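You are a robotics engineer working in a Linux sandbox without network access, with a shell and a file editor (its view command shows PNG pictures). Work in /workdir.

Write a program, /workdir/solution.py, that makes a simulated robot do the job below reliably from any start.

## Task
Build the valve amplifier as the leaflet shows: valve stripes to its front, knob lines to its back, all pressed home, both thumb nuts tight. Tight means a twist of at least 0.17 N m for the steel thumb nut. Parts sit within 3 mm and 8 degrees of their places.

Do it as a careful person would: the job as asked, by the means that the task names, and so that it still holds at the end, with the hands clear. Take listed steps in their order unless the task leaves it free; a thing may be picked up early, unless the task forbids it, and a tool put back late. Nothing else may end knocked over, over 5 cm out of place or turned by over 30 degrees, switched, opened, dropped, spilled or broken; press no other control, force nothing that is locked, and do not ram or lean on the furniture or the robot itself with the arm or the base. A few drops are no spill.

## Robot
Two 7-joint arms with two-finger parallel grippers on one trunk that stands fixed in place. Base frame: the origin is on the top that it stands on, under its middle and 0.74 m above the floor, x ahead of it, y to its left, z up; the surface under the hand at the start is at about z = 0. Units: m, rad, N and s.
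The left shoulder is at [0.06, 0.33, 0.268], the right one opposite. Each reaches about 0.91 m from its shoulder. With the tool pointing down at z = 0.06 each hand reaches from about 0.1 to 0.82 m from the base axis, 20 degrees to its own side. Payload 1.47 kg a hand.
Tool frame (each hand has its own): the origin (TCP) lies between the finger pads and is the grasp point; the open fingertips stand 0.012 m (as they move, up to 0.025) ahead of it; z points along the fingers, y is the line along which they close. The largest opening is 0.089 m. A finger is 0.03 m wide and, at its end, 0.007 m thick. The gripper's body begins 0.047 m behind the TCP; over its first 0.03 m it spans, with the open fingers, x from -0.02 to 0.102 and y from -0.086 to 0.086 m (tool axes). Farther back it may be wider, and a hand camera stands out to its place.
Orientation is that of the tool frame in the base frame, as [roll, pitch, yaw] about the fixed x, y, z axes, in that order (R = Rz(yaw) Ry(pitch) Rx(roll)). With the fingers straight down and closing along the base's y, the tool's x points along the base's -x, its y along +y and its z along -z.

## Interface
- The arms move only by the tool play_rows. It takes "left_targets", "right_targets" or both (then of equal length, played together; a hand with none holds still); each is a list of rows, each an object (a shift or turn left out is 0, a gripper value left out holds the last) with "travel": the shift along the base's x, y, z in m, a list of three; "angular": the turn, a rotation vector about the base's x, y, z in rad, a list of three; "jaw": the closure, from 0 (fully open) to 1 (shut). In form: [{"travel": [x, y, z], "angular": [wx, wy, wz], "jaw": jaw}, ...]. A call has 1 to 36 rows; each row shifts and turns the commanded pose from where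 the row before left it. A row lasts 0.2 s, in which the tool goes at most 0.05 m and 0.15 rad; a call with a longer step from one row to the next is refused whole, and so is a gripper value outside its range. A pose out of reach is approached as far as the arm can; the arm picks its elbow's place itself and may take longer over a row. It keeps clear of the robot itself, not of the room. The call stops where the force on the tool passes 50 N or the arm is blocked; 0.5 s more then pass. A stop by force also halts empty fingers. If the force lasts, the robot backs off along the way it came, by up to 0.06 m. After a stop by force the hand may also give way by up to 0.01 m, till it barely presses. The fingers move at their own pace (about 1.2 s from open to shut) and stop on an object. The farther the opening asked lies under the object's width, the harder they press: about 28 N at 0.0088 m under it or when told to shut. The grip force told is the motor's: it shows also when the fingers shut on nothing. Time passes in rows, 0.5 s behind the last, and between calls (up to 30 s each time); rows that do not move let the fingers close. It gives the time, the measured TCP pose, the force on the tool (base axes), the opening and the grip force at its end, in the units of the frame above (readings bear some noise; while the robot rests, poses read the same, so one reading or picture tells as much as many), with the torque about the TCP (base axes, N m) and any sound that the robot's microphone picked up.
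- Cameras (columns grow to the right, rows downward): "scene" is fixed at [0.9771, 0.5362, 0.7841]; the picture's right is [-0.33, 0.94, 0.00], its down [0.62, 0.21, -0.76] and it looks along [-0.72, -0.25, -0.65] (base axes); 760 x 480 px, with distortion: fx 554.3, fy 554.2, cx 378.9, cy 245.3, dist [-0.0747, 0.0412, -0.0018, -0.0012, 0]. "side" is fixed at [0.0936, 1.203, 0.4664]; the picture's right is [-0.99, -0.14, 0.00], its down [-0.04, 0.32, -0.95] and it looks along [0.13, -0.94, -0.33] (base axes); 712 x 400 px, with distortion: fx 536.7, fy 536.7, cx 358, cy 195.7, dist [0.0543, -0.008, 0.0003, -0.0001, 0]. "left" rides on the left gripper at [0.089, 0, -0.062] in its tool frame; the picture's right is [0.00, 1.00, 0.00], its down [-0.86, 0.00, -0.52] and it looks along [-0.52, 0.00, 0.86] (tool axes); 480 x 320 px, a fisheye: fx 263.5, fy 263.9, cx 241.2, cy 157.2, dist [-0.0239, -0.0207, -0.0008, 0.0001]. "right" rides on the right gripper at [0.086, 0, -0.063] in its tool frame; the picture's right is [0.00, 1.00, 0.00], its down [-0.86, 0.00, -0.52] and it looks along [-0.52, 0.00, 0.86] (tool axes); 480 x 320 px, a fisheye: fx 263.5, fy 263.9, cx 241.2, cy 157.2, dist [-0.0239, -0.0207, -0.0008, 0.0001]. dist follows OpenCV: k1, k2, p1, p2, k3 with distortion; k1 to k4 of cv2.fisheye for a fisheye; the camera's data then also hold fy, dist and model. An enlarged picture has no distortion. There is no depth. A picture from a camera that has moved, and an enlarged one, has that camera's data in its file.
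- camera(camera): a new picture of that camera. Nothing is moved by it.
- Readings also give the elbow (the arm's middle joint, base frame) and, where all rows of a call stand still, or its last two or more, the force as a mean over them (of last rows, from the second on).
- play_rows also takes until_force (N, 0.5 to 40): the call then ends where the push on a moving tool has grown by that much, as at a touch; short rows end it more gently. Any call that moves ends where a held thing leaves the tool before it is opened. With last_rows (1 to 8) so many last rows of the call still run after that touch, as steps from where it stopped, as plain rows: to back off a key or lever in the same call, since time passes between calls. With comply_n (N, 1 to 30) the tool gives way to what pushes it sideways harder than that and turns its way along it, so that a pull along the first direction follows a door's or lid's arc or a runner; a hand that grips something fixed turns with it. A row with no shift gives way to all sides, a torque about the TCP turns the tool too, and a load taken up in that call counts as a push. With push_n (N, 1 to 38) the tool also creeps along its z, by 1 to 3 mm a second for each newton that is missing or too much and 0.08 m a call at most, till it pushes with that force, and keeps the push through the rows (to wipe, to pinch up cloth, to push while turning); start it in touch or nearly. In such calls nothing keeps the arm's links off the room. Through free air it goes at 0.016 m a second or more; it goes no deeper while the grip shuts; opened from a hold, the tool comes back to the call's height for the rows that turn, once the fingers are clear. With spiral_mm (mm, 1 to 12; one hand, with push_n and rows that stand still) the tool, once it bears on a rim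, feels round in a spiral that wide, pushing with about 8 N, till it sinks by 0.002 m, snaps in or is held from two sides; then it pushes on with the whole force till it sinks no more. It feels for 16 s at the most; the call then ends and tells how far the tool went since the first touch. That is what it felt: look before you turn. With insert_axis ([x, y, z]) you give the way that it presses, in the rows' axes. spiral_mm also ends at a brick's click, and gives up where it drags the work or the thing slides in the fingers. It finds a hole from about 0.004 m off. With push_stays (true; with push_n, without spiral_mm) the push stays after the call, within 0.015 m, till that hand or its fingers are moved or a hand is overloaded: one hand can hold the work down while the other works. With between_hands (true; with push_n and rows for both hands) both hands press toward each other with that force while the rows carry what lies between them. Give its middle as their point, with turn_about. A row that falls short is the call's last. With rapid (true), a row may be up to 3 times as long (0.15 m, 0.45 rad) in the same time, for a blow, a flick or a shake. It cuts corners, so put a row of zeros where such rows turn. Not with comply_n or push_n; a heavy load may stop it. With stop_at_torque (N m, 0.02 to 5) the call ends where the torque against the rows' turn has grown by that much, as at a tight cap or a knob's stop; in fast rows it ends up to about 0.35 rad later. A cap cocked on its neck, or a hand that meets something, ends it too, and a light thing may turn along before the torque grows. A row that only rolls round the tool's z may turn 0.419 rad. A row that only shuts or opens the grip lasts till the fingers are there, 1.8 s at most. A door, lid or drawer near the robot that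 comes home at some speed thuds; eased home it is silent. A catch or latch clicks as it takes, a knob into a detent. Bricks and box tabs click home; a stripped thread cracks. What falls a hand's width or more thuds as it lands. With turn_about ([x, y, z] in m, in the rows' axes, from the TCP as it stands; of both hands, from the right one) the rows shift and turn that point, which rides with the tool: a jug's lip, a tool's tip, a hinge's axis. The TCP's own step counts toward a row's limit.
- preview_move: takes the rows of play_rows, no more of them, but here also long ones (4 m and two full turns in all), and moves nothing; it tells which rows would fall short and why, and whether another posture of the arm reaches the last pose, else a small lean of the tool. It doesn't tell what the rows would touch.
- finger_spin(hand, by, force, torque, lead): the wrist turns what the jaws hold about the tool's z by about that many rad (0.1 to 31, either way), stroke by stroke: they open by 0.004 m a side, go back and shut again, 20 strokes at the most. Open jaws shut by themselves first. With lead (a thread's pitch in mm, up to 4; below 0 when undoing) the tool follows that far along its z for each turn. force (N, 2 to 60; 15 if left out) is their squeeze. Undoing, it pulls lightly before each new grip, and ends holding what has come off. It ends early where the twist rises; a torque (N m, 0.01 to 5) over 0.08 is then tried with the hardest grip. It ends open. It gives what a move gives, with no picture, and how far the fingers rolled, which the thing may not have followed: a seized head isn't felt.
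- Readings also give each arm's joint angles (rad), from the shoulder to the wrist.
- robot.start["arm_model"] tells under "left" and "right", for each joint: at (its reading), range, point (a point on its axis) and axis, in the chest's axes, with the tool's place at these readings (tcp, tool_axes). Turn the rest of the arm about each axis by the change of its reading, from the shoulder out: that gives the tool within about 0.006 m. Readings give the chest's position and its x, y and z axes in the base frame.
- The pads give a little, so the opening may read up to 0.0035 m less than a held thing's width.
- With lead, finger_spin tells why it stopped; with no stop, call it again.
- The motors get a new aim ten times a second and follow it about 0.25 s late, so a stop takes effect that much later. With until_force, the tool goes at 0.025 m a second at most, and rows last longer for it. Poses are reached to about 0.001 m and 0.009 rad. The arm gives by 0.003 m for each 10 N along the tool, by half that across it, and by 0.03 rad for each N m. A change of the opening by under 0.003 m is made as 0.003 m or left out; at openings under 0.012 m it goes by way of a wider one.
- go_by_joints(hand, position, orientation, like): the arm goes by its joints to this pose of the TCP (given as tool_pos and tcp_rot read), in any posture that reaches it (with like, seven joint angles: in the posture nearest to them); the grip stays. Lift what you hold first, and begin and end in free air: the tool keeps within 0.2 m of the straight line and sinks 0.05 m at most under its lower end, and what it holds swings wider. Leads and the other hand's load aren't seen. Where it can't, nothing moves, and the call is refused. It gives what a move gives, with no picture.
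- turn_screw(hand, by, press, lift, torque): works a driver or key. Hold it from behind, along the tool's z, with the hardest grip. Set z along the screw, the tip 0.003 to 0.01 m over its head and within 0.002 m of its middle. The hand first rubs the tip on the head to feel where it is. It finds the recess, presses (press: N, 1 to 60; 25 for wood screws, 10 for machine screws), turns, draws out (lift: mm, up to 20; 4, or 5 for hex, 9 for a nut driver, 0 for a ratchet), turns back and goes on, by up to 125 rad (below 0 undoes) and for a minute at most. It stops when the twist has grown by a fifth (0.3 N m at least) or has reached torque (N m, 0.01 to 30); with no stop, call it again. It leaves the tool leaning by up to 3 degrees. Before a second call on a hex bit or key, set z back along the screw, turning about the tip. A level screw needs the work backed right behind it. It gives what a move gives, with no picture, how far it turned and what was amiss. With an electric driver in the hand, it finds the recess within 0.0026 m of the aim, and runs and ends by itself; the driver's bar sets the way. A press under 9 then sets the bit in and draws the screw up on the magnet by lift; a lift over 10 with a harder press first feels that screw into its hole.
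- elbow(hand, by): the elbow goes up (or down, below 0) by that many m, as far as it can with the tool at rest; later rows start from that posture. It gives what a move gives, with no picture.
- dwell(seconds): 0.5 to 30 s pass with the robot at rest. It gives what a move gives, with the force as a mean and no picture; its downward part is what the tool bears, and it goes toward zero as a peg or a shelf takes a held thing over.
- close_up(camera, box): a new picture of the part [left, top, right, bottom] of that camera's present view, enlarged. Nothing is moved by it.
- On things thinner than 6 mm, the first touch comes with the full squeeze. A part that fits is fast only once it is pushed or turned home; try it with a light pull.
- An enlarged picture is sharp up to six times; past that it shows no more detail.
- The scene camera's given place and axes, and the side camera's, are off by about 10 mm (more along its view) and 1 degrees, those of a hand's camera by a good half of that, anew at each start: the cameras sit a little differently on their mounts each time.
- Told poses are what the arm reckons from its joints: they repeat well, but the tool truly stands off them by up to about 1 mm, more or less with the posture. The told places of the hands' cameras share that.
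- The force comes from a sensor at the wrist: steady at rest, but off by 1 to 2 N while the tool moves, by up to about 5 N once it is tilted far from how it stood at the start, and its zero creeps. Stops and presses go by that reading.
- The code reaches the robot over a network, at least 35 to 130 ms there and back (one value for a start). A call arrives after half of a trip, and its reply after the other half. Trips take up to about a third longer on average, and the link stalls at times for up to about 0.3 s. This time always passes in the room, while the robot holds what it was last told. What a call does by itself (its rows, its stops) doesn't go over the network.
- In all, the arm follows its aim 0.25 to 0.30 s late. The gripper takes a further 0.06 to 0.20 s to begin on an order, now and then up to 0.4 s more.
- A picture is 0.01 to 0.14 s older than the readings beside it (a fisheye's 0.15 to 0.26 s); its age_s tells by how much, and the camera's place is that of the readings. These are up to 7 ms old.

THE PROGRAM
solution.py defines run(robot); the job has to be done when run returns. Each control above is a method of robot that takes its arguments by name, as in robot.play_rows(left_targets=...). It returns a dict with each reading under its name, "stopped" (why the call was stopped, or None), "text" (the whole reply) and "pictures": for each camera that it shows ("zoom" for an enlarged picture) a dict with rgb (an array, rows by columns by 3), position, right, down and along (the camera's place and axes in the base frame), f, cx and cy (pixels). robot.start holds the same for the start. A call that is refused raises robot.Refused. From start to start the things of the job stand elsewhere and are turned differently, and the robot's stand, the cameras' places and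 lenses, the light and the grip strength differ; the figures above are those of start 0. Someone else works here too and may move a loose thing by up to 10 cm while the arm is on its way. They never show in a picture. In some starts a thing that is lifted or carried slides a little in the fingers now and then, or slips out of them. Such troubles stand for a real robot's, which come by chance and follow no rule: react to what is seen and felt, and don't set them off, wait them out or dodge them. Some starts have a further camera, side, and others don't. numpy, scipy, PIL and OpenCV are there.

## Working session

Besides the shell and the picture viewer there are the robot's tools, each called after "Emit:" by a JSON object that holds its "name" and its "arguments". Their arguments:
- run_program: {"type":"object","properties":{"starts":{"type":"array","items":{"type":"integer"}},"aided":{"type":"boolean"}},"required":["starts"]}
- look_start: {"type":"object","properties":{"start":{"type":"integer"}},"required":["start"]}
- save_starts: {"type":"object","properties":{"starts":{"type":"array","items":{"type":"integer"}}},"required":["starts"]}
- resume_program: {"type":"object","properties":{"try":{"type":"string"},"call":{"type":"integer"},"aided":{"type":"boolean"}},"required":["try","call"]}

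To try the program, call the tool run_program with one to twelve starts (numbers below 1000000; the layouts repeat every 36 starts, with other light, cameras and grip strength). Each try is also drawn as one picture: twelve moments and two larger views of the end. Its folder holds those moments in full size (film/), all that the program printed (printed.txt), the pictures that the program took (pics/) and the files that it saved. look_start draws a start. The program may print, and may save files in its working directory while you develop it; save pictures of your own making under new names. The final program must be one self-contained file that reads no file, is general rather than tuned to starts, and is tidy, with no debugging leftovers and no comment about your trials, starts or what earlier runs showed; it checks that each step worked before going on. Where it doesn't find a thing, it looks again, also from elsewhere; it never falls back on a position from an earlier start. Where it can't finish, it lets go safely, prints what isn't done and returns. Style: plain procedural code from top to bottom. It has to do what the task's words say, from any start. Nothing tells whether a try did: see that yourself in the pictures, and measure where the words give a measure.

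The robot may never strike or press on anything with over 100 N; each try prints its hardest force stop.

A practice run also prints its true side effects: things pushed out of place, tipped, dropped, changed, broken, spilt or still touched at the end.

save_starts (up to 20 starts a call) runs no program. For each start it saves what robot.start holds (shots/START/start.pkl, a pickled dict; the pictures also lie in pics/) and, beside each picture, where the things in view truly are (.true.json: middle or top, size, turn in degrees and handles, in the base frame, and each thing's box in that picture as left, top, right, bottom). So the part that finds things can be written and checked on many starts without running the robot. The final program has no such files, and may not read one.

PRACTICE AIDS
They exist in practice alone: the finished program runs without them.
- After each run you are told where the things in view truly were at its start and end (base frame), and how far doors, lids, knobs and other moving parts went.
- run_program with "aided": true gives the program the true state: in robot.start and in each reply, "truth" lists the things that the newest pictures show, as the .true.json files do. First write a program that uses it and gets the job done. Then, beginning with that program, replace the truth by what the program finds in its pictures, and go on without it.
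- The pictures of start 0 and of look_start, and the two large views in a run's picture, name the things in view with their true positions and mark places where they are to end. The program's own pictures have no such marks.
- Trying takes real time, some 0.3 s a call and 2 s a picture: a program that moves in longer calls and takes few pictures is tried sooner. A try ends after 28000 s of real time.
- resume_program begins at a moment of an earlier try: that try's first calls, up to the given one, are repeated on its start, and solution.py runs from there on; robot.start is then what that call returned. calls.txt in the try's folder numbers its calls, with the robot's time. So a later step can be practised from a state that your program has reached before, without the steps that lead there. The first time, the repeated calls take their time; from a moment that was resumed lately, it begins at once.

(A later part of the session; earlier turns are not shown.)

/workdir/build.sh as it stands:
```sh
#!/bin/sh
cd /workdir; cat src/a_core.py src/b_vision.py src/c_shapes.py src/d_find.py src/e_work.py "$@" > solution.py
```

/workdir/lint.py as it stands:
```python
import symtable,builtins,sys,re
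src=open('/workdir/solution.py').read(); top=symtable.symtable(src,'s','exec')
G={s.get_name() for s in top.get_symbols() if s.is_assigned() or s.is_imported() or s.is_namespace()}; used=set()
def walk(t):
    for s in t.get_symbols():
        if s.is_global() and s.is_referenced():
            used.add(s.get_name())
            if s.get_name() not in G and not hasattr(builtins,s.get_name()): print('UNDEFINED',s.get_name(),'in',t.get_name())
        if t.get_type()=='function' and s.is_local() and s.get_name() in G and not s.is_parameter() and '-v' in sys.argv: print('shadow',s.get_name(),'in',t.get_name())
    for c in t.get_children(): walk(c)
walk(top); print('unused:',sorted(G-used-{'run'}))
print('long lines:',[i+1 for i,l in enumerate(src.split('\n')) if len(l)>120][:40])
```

```bash
cd /workdir; cat src/a_core.py
```

```text
"""Builds the valve amplifier in the leaflet's order, guided by the hand cameras and by touch."""
from itertools import product
from types import SimpleNamespace

import cv2
import numpy as np
from scipy.optimize import least_squares
from scipy.spatial.distance import cdist
from scipy.spatial.transform import Rotation

HANDS = ("left", "right")
UP = np.array([0.0, 0.0, 1.0])
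OPEN = 0.0889
HIGH = 0.32  # a hand at this height is over everything
WRIST = 0.247  # from the TCP back to the wrist
PAD = 0.018  # from the TCP on to where the pads bear on a part

# The chassis frame lies on the table under the middle socket, x along the sockets, y to the back.
# A part's frame lies in the middle of its foot, z along its axis, and ends parallel to the chassis.
DECK = 0.052
SOCKET_TOP = 0.065
SOCKETS = (-0.104, -0.052, 0.0, 0.052, 0.104)
FRONT_ROW = -0.062
DIALS = (-0.105, -0.052, 0.001)
PILOT = 0.078
MAINS = 0.13
POSTS = (-0.145, 0.145)
GUARD_TOP = 0.1575
POST_TOP = 0.169
TRANSFORMERS = (((-0.107, 0.046, DECK), (-0.033, 0.095, 0.105)), ((0.024, 0.046, DECK), (0.112, 0.095, 0.105)))
BOARD = 0.009
LEAFLET_SLOPE = 1.1

# height, radius: outer size; width: between the fingers; grip: the TCP's height over the foot;
# entry: how far over its seat the part first meets the chassis.
PARTS = {
    "knob": dict(height=0.018, radius=0.0135, width=0.0215, grip=0.029, entry=0.012),
    "cap": dict(height=0.018, radius=0.0105, width=0.0207, grip=0.0275, entry=0.010),
    "short": dict(height=0.074, radius=0.016, width=0.0281, grip=0.068, entry=0.013),
    "tall": dict(height=0.090, radius=0.016, width=0.0293, grip=0.078, entry=0.013),
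    "fat": dict(height=0.096, radius=0.019, width=0.037, grip=0.078, entry=0.013),
    "shield": dict(height=0.066, radius=0.0195, width=0.0384, grip=0.054, entry=0.076),
    "guard": dict(height=0.012, radius=0.022, width=0.0441, grip=0.019, entry=0.015),
    "nut": dict(height=0.017, radius=0.0125, width=0.0246, grip=0.029, entry=0.006),
}
VALVES = ("short", "tall", "fat")
MARKED = VALVES + ("knob",)
SNAPPING = MARKED + ("cap",)
ON_LEVEL_GROUND = ("knob", "cap", "shield")

STEPS = (
    ("GAIN knob", "knob", (DIALS[0], FRONT_ROW, 0.055)),
    ("TONE knob", "knob", (DIALS[1], FRONT_ROW, 0.055)),
    ("VOLUME knob", "knob", (DIALS[2], FRONT_ROW, 0.055)),
    ("lamp cap", "cap", (PILOT, FRONT_ROW, 0.055)),
    ("first short valve", "short", (SOCKETS[0], 0.0, 0.053)),
    ("second short valve", "short", (SOCKETS[1], 0.0, 0.053)),
    ("first shield", "shield", (SOCKETS[0], 0.0, DECK)),
    ("second shield", "shield", (SOCKETS[1], 0.0, DECK)),
    ("first tall valve", "tall", (SOCKETS[2], 0.0, 0.053)),
    ("second tall valve", "tall", (SOCKETS[3], 0.0, 0.053)),
    ("fat valve", "fat", (SOCKETS[4], 0.0, 0.053)),
    ("valve guard", "guard", (0.0, 0.0, 0.155)),
    ("left thumb nut", "nut", (POSTS[0], 0.0, 0.164)),
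    ("right thumb nut", "nut", (POSTS[1], 0.0, 0.164)),
)

S = SimpleNamespace()


class Setback(Exception):
    """A step did not go as planned and has to be begun again."""


# ---------------------------------------------------------------- geometry

def wrap(angle):
    return (angle + np.pi) % (2 * np.pi) - np.pi


def turn(vector):
    return Rotation.from_rotvec(vector).as_matrix()


def unit(v):
    return v / (np.linalg.norm(v, axis=-1, keepdims=True) + 1e-12)


def heading(v):
    return np.arctan2(v[1], v[0])


def compass(angle):
    return np.array([np.cos(angle), np.sin(angle), 0.0])


def orient(psi, lean=0.0):
    """Tool axes with the fingers down and the camera toward psi; a lean above 0 lifts the camera."""
    return turn(UP * psi) @ np.diag([1.0, -1.0, -1.0]) @ turn([0.0, lean, 0.0])


def thing(kind, p, R, **more):
    return dict(kind=kind, p=np.array(p, float), R=np.array(R, float), **more)


def place_of(frame, local):
    return frame["p"] + np.asarray(local) @ frame["R"].T


def local(frame, points):
    return (points - frame["p"]) @ frame["R"]


def middle(part):
    return place_of(part, UP * PARTS[part["kind"]]["height"] / 2) if part["kind"] in PARTS else part["p"]


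def is_upright(part):
    return (abs(part["R"][2, 2]) if part["kind"] == "shield" else part["R"][2, 2]) > 0.97


def apart(a, b):
    return np.linalg.norm((a - b)[..., :2], axis=-1)


# ---------------------------------------------------------------- the arms

def begin(robot):
    S.robot, S.now = robot, robot.start
    S.arms = robot.start["arm_model"]
    S.chest = np.array(robot.start["chest position"])
    S.shoulder = {h: S.chest + S.arms[h]["point"][0] for h in HANDS}
    S.aim = {h: tool(h) for h in HANDS}
    S.lens, S.mount, S.trim = {}, {}, {}
    for hand in HANDS:
        picture = robot.start["pictures"][hand]
        p, R = tool(hand)
        S.lens[hand] = picture
        S.mount[hand] = ((picture["position"] - p) @ R, R.T @ axes_of(picture))
        S.trim[hand] = np.zeros(6)
    S.calibrated, S.parked = [], set()
    S.chassis = S.leaflet = None
    S.loose, S.fitted, S.vacated, S.cups, S.barren, S.faults = [], [], [], [], [], []
    S.held = {h: None for h in HANDS}
    S.first_views, S.last_seen = {}, {}
    S.approach, S.foiled = None, []
    S.snapped = False


def act(control, **arguments):
    try:
        reply = getattr(S.robot, control)(**arguments)
    except S.robot.Refused as refusal:
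        raise Setback(f"{control} was refused: {refusal}")
    if "left_tool_pos" in reply:
        S.now = reply
    S.snapped |= any(line.startswith("heard") and "snap" in line for line in reply["text"].split("\n"))
    return reply


def tool(hand):
    return (np.array(S.now[hand + "_tool_pos"]),
            Rotation.from_euler("xyz", S.now[hand + "_tcp_rot"]).as_matrix())


def opening(hand):
    return S.now[hand + "_gripper_width"]


def upward_force(hand):
    return S.now[hand + "_wrist_force"][2]


def carried(hand):
    """The hand's load, in the base frame."""
    p, R = tool(hand)
    load = S.held[hand]
    return thing(load["kind"], p + R @ load["p"], R @ load["R"])


def side(hand):
    return 1.0 if hand == "left" else -1.0


def other(hand):
    return HANDS[1 - HANDS.index(hand)]


def bearing(hand, p):
    return heading(p - S.shoulder[hand])


def wrist_turn(hand, p, psi):
    return wrap(psi - bearing(hand, p))


def attitude(hand):
    """The present heading, counted on as the wrist is wound, and the present lean."""
    p, R = S.aim[hand]
    psi = heading(R[:, 1]) + np.pi / 2
    lean = np.arctan2(R[:, 2] @ compass(psi), -R[2, 2])
    wound = bearing(hand, p) + side(hand) * S.now[hand + "_joint angles"][6] * (not is_tilted(lean))
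    return wound + wrap(psi - wound), lean


def is_tilted(lean):
    return not -0.3 < lean < 0.5


def forward(hand, q):
    """The TCP, the tool's axes, the Jacobian and the joints' places at these joint angles."""
    arm = S.arms[hand]
    R, shift, axes, points = np.eye(3), S.chest, [], []
    for axis, point, change in zip(np.array(arm["axis"]), np.array(arm["point"]), q - arm["at"]):
        axes.append(R @ axis)
        points.append(R @ point + shift)
        joint = turn(axis * change)
        shift, R = shift + R @ (point - joint @ point), R @ joint
    p = R @ arm["tcp"] + shift
    jacobian = np.vstack([np.cross(axes, p - points).T, np.transpose(axes)])
    return p, R @ np.array(arm["tool_axes"]).T, jacobian, np.array(points)


def posture(hand, p, psi, lean):
    """Joint angles for a pose with the elbow up, and whether they reach it."""
    q = np.array([-side(hand) * bearing(hand, p), 0, 0, 1.5, 0, 1.5, side(hand) * wrist_turn(hand, p, psi)])
    low, high = np.array(S.arms[hand]["range"]).T
    goal = orient(psi, lean)
    for _ in range(40):
        at, R, jacobian, _ = forward(hand, q)
        miss = np.r_[p - at, Rotation.from_matrix(goal @ R.T).as_rotvec()]
        if np.linalg.norm(miss) < 1e-3:
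            return q, True
        jacobian[:, 2] *= 0.2
        step = jacobian.T @ np.linalg.solve(jacobian @ jacobian.T + 1e-4 * np.eye(6), miss) * [1, 1, 0.2, 1, 1, 1, 1]
        q = np.clip(q + step * min(1.0, 0.4 / abs(step).max()), low + 0.05, high - 0.05)
    return q, False


def play(hand, rows, **options):
    """Plays rows and keeps track of the commanded pose."""
    p, R = S.aim[hand]
    for row in rows:
        p, R = p + row.get("travel", 0.0), turn(row.get("angular", np.zeros(3))) @ R
    reply = act("play_rows", **{hand + "_targets": rows}, **options)
    at, axes = tool(hand)
    astray = np.linalg.norm(at - p) > 0.0025 or Rotation.from_matrix(axes @ R.T).magnitude() > 0.02
    S.aim[hand] = (at, axes) if reply["stopped"] or astray or "push_n" in options else (p, R)
    return reply


def closure(width):
    return float(np.clip(1 - width / OPEN, 0, 1))


def set_fingers(hand, width):
    return play(hand, [{"jaw": closure(width)}])


def rest(hand, rows=2):
    return play(hand, [{}] * rows)


def poses_between(hand, start, goals, pace):
    """Poses, one a row, from start through the goals (p, psi, lean), easing in and out of each leg."""
    p0, psi0, lean0 = start
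    poses = []
    for p, psi, lean in goals:
        psi = bearing(hand, p) + wrist_turn(hand, p, psi)
        span = max(np.linalg.norm(p - p0) / pace, np.hypot(psi - psi0, lean - lean0) / 0.14)
        count = int(np.ceil(span + min(span, 1.0)))
        steps = np.minimum(np.minimum(np.arange(count) + 1, count - np.arange(count)), 2)
        for s in np.cumsum(steps) / max(steps.sum(), 1):
            poses.append((p0 + s * (p - p0), psi0 + s * (psi - psi0), lean0 + s * (lean - lean0)))
        p0, psi0, lean0 = p, psi, lean
    return poses


def rows_through(hand, poses):
    p0, R0 = S.aim[hand]
    rows = []
    for p, psi, lean in poses:
        R = orient(psi, lean)
        angular = Rotation.from_matrix(R @ R0.T).as_rotvec()
        parts = int(max(np.linalg.norm(p - p0) / 0.0499, np.linalg.norm(angular) / 0.1499)) + 1
        rows += [{"travel": ((p - p0) / parts).tolist(), "angular": (angular / parts).tolist()}] * parts
        p0, R0 = p, R
    return rows


def move(hand, goals, pace=0.045, width=None, settle=True):
    """Moves along straight legs and makes sure of the arrival."""
    S.parked.discard(hand)
    p, psi, lean = goals[-1]
    for _ in range(2):
        rows = rows_through(hand, poses_between(hand, (S.aim[hand][0], *attitude(hand)), goals, pace))
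        rows += [{}] * (2 if settle or not rows else 0)
        if width is not None:
            rows[0] = dict(rows[0], jaw=closure(width))
        for first in range(0, len(rows), 36):
            reply = play(hand, rows[first:first + 36])
            if reply["stopped"] or "out of reach" in reply["text"]:
                raise Setback(f"the {hand} hand could not go on: {reply['stopped'] or 'out of reach'}")
        at, R = tool(hand)
        if np.linalg.norm(at - p) < 0.003 and Rotation.from_matrix(R @ orient(psi, lean).T).magnitude() < 0.03:
            return
        goals = goals[-1:]
    raise Setback(f"the {hand} hand fell short")


def rise(hand, height, pace=0.045):
    gap = height - S.aim[hand][0][2]
    if gap > 0.001:
        count = min(int(gap / pace) + 1, 36)
        if play(hand, [{"travel": [0.0, 0.0, float(gap / count)]}] * count)["stopped"]:
            raise Setback(f"the {hand} hand could not rise: {S.now['stopped']}")


def feel_along(hand, shift, force=3.0, step=0.002):
    """Moves until it touches something; tells whether it did."""
    count = int(np.clip(np.ceil(np.linalg.norm(shift) / step), 1, 36))
    return bool(play(hand, [{"travel": (shift / count).tolist()}] * count, until_force=force)["stopped"])


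def by_joints(hand, p, psi, lean):
    """Tries to go high above the table by the joints, which also sets the elbow upright."""
    goal = dict(position=[float(v) for v in p], like=posture(hand, p, psi, lean)[0].tolist(),
                orientation=Rotation.from_matrix(orient(psi, lean)).as_euler("xyz").tolist())
    for height in (HIGH - 0.02, HIGH, HIGH + 0.02):
        rise(hand, height)
        try:
            act("go_by_joints", hand=hand, **goal)
        except Setback:
            continue
        S.aim[hand] = tool(hand)
        S.parked.discard(hand)
        return True
    return False


def swing(hand, p, psi, lean=0.0):
    """Goes to a high pose by the joints, with a stop halfway if need be."""
    azimuth = (bearing(hand, S.aim[hand][0]) + bearing(hand, p)) / 2
    halfway = S.shoulder[hand] + 0.4 * compass(azimuth) + 0.08 * UP
    if not by_joints(hand, p, psi, lean):
        if not (by_joints(hand, halfway, azimuth, 0.0) and by_joints(hand, p, psi, lean)):
            raise Setback(f"the {hand} arm finds no way there")


def park(hand):
    if hand not in S.parked:
        azimuth = side(hand) * 1.45
        swing(hand, S.shoulder[hand] + 0.4 * compass(azimuth) + 0.06 * UP, azimuth)
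        S.parked.add(hand)


def take_turn(hand):
    """Only one arm is over the work at a time."""
    park(other(hand))


# ---------------------------------------------------------------- keeping clear

def hand_boxes(width):
    """The gripper as boxes (low and high corners) in the tool frame, for y above 0."""
    tip = fingertip(width)
    w = width / 2
    knuckle = np.interp(width, [0, 0.029, 0.049, OPEN], [0.050, 0.065, 0.073, 0.086])
    return np.array([
        [[-0.016, w, tip - 0.040], [0.016, w + 0.007, tip]],
        [[-0.009, w, tip - 0.045], [0.009, w + 0.014, tip - 0.009]],
        [[-0.015, w, tip - 0.065], [0.015, w + 0.021, tip - 0.040]],
        [[-0.009, 0, tip - 0.090], [0.009, (w + 0.021 + knuckle) / 2, tip - 0.050]],
        [[-0.009, 0, tip - 0.110], [0.009, knuckle, tip - 0.058]],
        [[-0.026, 0, -0.100], [0.028, 0.052, -0.042]],
        [[-0.038, 0, -0.200], [0.038, 0.054, -0.090]],
        [[-0.055, 0, -0.300], [0.055, 0.060, -0.160]],
        [[-0.056, 0, -0.125], [0.000, 0.018, -0.075]],
        [[0.070, 0, -0.105], [0.110, 0.016, -0.060]],
        [[0.030, 0, -0.125], [0.090, 0.008, -0.085]]])


def finger_boxes(width):
    boxes = hand_boxes(width)[:4]
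    return np.vstack([boxes, np.sort(boxes * [1, -1, 1], axis=1)])


def fingertip(width):
    return np.interp(width, [0, 0.03, 0.05, 0.07, OPEN], [0.025, 0.0245, 0.0225, 0.0185, 0.012])


def block(low, high, step=0.006):
    """Points on the top and sides of a box."""
    axes = [np.linspace(a, b, int((b - a) / step) + 2) for a, b in zip(low, high)]
    points = np.stack(np.meshgrid(*axes), -1).reshape(-1, 3)
    return points[(points == high).any(1) | (points[:, :2] == low[:2]).any(1)]


def column(x, y, radius, low, high, step=0.006):
    """Points on an upright cylinder."""
    around = np.linspace(0, 2 * np.pi, max(8, int(7 * radius / step)), endpoint=False)
    rings = [(radius, z) for z in np.linspace(low, high, int((high - low) / step) + 2)]
    rings += [(r, z) for r in np.arange(0, radius, 1.5 * step) for z in (low, high)]
    return np.vstack([np.c_[x + r * np.cos(around), y + r * np.sin(around), around * 0 + z] for r, z in rings])


def build_hulls():
    hulls = {kind: column(0, 0, part["radius"], 0, part["height"]) for kind, part in PARTS.items()}
    hulls["guard"] = np.vstack([block([-0.16, -0.022, 0], [0.16, 0.022, 0.0025])]
                               + [block([-0.13, y, 0], [0.13, y + 0.002, 0.012]) for y in (-0.022, 0.02)])
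    hulls["chassis"] = np.vstack(
        [block([-0.16, -0.095, 0], [0.16, 0.095, DECK], 0.008),
         column(MAINS, FRONT_ROW, 0.012, DECK, 0.078), column(PILOT, FRONT_ROW, 0.005, DECK, 0.065)]
        + [block(*box) for box in TRANSFORMERS]
        + [column(x, 0, 0.017, DECK, SOCKET_TOP) for x in SOCKETS]
        + [column(x, FRONT_ROW, 0.003, DECK, 0.066) for x in DIALS]
        + [column(x, 0, 0.006, DECK, 0.155, 0.004) for x in POSTS]
        + [column(x, 0, 0.003, 0.155, POST_TOP, 0.004) for x in POSTS])
    hulls["under guard"] = block([-0.16, -0.022, DECK], [0.16, 0.022, 0.155], 0.008)
    hulls["cup"] = column(0, 0, 0.0145, 0, 0.012)
    slope = turn([LEAFLET_SLOPE, 0, 0])
    face = block([-0.21, 0, -0.001], [0.21, 0.297, 0], 0.01)
    border = face[(abs(face[:, 0]) == 0.21) | (face[:, 1] == 0.297)] @ slope.T
    hulls["leaflet"] = np.vstack([face] + [border * [1, 1, share] @ slope for share in np.arange(0, 1, 0.06)])
    hulls["shoulder"] = np.vstack([column(0, 0, 0.062, 0, 0.17, 0.01), column(0, 0, 0.07, 0.17, 0.34, 0.01)])
    return hulls


HULLS = build_hulls()
BOXES = {kind: np.array([[HULLS[kind].min(0), HULLS[kind].max(0)]]) * [0.9, 0.9, 1] for kind in PARTS}
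BOXES["guard"] = np.array([[[-0.16, -0.022, 0], [0.16, 0.022, 0.002]]])
BOXES["leaflet"] = np.array([[[-0.21, 0, -0.17], [0.21, 0.297, -0.003]]])
BOXES["chassis"] = np.array([[[-0.159, -0.094, 0], [0.159, 0.094, 0.049]]] + [list(box) for box in TRANSFORMERS]
                            + [[[x - 0.006, -0.006, DECK], [x + 0.006, 0.006, 0.154]] for x in POSTS])


def known_things():
    return [t for t in (S.chassis, S.leaflet) if t] + S.loose + [seated(kind, seat) for _, kind, seat in S.fitted]


def is_fitted(kind):
    return any(step[1] == kind for step in S.fitted)


def obstacles(but=None):
    """Points on everything known to stand on the table; a hand from above cannot get under the guard."""
    clouds = [place_of(t, HULLS[t["kind"]]) for t in known_things() if t is not but]
    clouds += [place_of(t, HULLS["cup"]) for t in S.cups]
    if is_fitted("guard"):
        clouds.append(place_of(S.chassis, HULLS["under guard"]))
    posts = [HULLS["shoulder"] + np.r_[p[:2], 0] for p in (*S.shoulder.values(), S.chest)]
    return np.vstack(clouds + posts).astype(np.float32)


def seated(kind, seat):
    return thing(kind, place_of(S.chassis, seat), S.chassis["R"])


def clearance(cloud, p, psi, lean, width, load=None):
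    """The least gap between the cloud and the hand with its load; 0.03 m counts as plenty."""
    R = orient(psi, lean)
    local = (cloud[apart(cloud, p) < (0.2 if abs(lean) < 0.2 else 0.34)] - p) @ R
    local[:, 1] = abs(local[:, 1])
    boxes = hand_boxes(width)
    if load:
        hull = place_of(load, HULLS[load["kind"]])
        boxes = np.r_[boxes, [[hull.min(0), hull.max(0)]]]
    local = local[((local > boxes[:, 0].min(0) - 0.03) & (local < boxes[:, 1].max(0) + 0.03)).all(1)]
    boxes[:, 0, 1] = np.where(boxes[:, 0, 1] > 0, boxes[:, 0, 1], -1.0)
    beyond = np.maximum(boxes[:, None, 0] - local, local - boxes[:, None, 1])
    gaps = np.linalg.norm(np.maximum(beyond, 0), axis=2) + np.minimum(beyond.max(2), 0)
    return gaps.min(initial=0.03)


def travel(hand, p, psi, lean=0.0, width=None):
    """Goes up, across and down to a pose, no higher than it takes to clear everything."""
    cloud, load = obstacles(), S.held[hand]
    if clearance(cloud, p, psi, lean, opening(hand) if width is None else width, load) < -0.002:
        raise Setback(f"there is no room for the {hand} hand")
    take_turn(hand)
    twist = Rotation.from_matrix(S.aim[hand][1] @ orient(psi, lean).T).magnitude()
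    far = apart(S.aim[hand][0], p) > 0.045 or twist > 0.7
    slumped = load is None and abs(S.now[hand + "_joint angles"][2]) > 0.7
    if hand in S.parked or far and (slumped or is_tilted(lean) or is_tilted(attitude(hand)[1])):
        swing(hand, np.r_[p[:2], max(p[2], HIGH)], psi, lean)
    here, now = S.aim[hand][0], attitude(hand)
    span = max(opening(hand), width or 0)
    over_valves = (0.12 + (PARTS[load["kind"]]["grip"] if load else 0.025)) * (apart(here, p) > 0.045)
    for height in np.arange(min(max(here[2], p[2], over_valves), 0.36), 0.37, 0.015):
        start, end = np.r_[here[:2], max(height, here[2])], np.r_[p[:2], max(height, p[2])]
        if here[2] > p[2] + 0.03 and height < here[2] + 0.001:
            end[2] = max((here[2] + p[2]) / 2, over_valves)
        poses = poses_between(hand, (start, *now), [(end, psi, lean)], 0.015)
        need = min(0.012, clearance(cloud, start, *now, span, load) - 0.001,
                   clearance(cloud, end, psi, lean, span, load) - 0.001)
        if all(clearance(cloud, *pose, span, load) >= max(need, 0.004) for pose in poses):
            break
    move(hand, [(start, *now), (end, psi, lean), (p, psi, lean)], width=width)


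def strain(hand, p, psi, lean):
    """How awkward a nearly upright pose is for an arm: 0 is easy, 1 is at its limit."""
    shoulder = S.shoulder[hand]
    wrist = p - WRIST * orient(psi, lean)[:, 2]
    out = apart(wrist, shoulder)
    farthest = 0.076 + np.sqrt(max(0.652 ** 2 - (wrist[2] + 0.05 - shoulder[2]) ** 2, 0))
    widest_turn = np.interp(apart(p, shoulder), [0.135, 0.16, 0.185, 0.21], [0.55, 1.05, 2.2, 2.9])
    stretch = (out - farthest + 0.1) / 0.08
    return max(0.0, stretch + (stretch > 1), (0.22 - out) / 0.055,
               (abs(wrist_turn(hand, p, psi)) - widest_turn + 0.5) / 0.5,
               (0.33 - apart(p, S.shoulder[other(hand)])) / 0.08)


def awkwardness(hand, cloud, p, psi, lean, width):
    """A cost for a pose, from the arm's strain and from how near the hand comes to things."""
    effort = strain(hand, p, psi, lean)
    if effort > 1.5:
        return 100.0 + effort
    gap = clearance(cloud, p, psi, lean, width)
    return 2 * effort ** 2 + 10 * (effort > 1) + 300 * max(0, 0.012 - gap) + 100 * (gap < 0.001)


def tilted_awkwardness(hand, cloud, p, psi, lean, width):
    """The same for a hand at any lean, whose wrist and forearm may come low."""
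    gap = clearance(cloud, p, psi, lean, width)
    if gap < -0.001:
        return 100.0
    cost = 300 * max(0, 0.008 - gap) + 25 * (gap < 0.001)
    low, high = np.array(S.arms[hand]["range"]).T
    for height in (p[2], (p[2] + HIGH) / 2, HIGH):
        q, reached = posture(hand, np.r_[p[:2], height], psi, lean)
        if not reached:
            return 100.0
        joints = forward(hand, q)[3]
        links = np.vstack([np.linspace(joints[3], joints[4], 7)[2:], np.linspace(joints[5], joints[6], 3)])
        room = min(links[:, 2].min() - 0.03, cdist(links, cloud[::7]).min()) - 0.06
        slack = min((q - low).min(), (high - q).min(), abs(q[5]), q[3] - 0.5, apart(p, S.shoulder[other(hand)]))
        cost += 150 * max(0, 0.02 - room) + 8 * max(0, 0.35 - slack)
    return cost


def best_spread(cloud, p, psi, lean, width):
    """The opening that keeps the fingers farthest from both a part this wide and its neighbours."""
    return max(width + np.array([0.02, 0.014, 0.008]), key=lambda spread: clearance(cloud, p, psi, lean, spread))


def fingertips(p, psi, lean, width):
    return p + np.array([[0, y * (width / 2 + 0.004), fingertip(width)] for y in (-1, 1)]) @ orient(psi, lean).T


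def rebuff(part, *pose):
    """A cost for putting the fingertips near where they have met something beside this part."""
    bumps = np.reshape(part.get("bumps", []), (-1, 1, 3))
    return 300 * np.maximum(0, 0.02 - apart(fingertips(*pose), bumps)).sum()


def underside(lean, width):
    """How far the hand's lowest corner is over the TCP."""
    return (hand_boxes(width) * orient(0.0, lean)[2]).min(1).sum(1).min()


def lowest(part):
    return place_of(part, HULLS[part["kind"]])[:, 2].min()


# ---------------------------------------------------------------- the hand cameras

def axes_of(picture):
    return np.c_[picture["right"], picture["down"], picture["along"]]


def trimmed(p, R, trim):
    return p + R @ trim[:3], R @ turn(trim[3:])


def camera_at(hand, p, R):
    """The hand's camera, as a picture without pixels, with the tool at this pose."""
    offset, axes = S.mount[hand]
    at, axes = trimmed(p + R @ offset, R @ axes, S.trim[hand])
    lens = S.lens[hand]
    return dict(at=at, axes=axes, f=lens["f"], fy=lens["fy"], cx=lens["cx"], cy=lens["cy"], dist=lens["dist"])


def project(view, points):
    d = (points - view["at"].astype(points.dtype)) @ view["axes"].astype(points.dtype)
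    if view["dist"] is None:
        scale = 1 / np.maximum(d[..., 2], 1e-3)
    else:
        r = np.hypot(d[..., 0], d[..., 1]) + 1e-9
        t = np.arctan2(r, d[..., 2])
        k = [float(v) for v in view["dist"]]
        tt = np.minimum(t * t, 1.7)
        scale = t * (1 + tt * (k[0] + tt * (k[1] + tt * (k[2] + tt * k[3])))) / r
    return np.stack([view["f"] * scale * d[..., 0] + view["cx"], view["fy"] * scale * d[..., 1] + view["cy"]], -1)


def snapshot(hand, box=None):
    """A picture of the hand's camera, or of a part of its view."""
    if box is None:
        picture = act("camera", camera=hand)["pictures"][hand]
    else:
        picture = act("close_up", camera=hand, box=[int(v) for v in box])["pictures"]["zoom"]
    told = (np.array(picture["position"]), axes_of(picture))
    at, axes = trimmed(*told, S.trim[hand])
    R = told[1] @ S.mount[hand][1].T
    frame = dict(p=told[0] - R @ S.mount[hand][0], R=R)
    return dict(at=at, axes=axes, told=told, hand=hand, rgb=picture["rgb"], cache={}, tool=frame,
                screens=[(frame, finger_boxes(opening(hand)))], f=float(picture["f"]),
                fy=float(picture.get("fy", picture["f"])), cx=float(picture["cx"]), cy=float(picture["cy"]),
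                dist=picture["dist"] if box is None else None)


def zoom(hand, points, margin):
    """An enlarged picture that takes in the points and a margin round them."""
    view = camera_at(hand, *tool(hand))
    points = np.atleast_2d(points)
    uv = project(view, points)
    height, width = S.lens[hand]["rgb"].shape[:2]
    pad = view["f"] * margin / np.linalg.norm(points - view["at"], axis=1).min()
    half = np.clip(np.ptp(uv, axis=0).max() / 2 + pad, 36, height / 2 - 1)
    centre = np.clip((uv.min(0) + uv.max(0)) / 2, half, [width - half, height - half])
    return snapshot(hand, np.r_[centre - half, centre + half])


def viewpoint(hand, target, psi, lean, distance):
    """Where the TCP has to be for the camera to look at the target."""
    R = orient(psi, lean)
    offset, axes = S.mount[hand]
    return target - R @ (axes[:, 2] * distance + offset)
```

```bash
cd /workdir; ./build.sh; python lint.py; wc -l solution.py; grep -n "log(\|truth\|open(" solution.py; python -c "import ast;ast.parse(open('solution.py').read())"; cp solution.py old/final_030.py
```

```text
unused: ['lathe', 'millimetres']
long lines: []
2201 solution.py
847:        grey = np.log(image.mean(2))
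864:        ratio = np.log((cv2.GaussianBlur(view["rgb"].astype(np.float32), (0, 0), 1.5) + 10) / (ground + 10))
873:        grey = np.log(view["rgb"].mean(2, np.float32) + 8)
888:        change = np.log(now / then)
1066:        values = -np.log(colours_at(view, part, points / 1000).mean(-1) + 8)
1071:        values = np.log(colours_at(view, part, points / 1000).min(-1) + 15)
```

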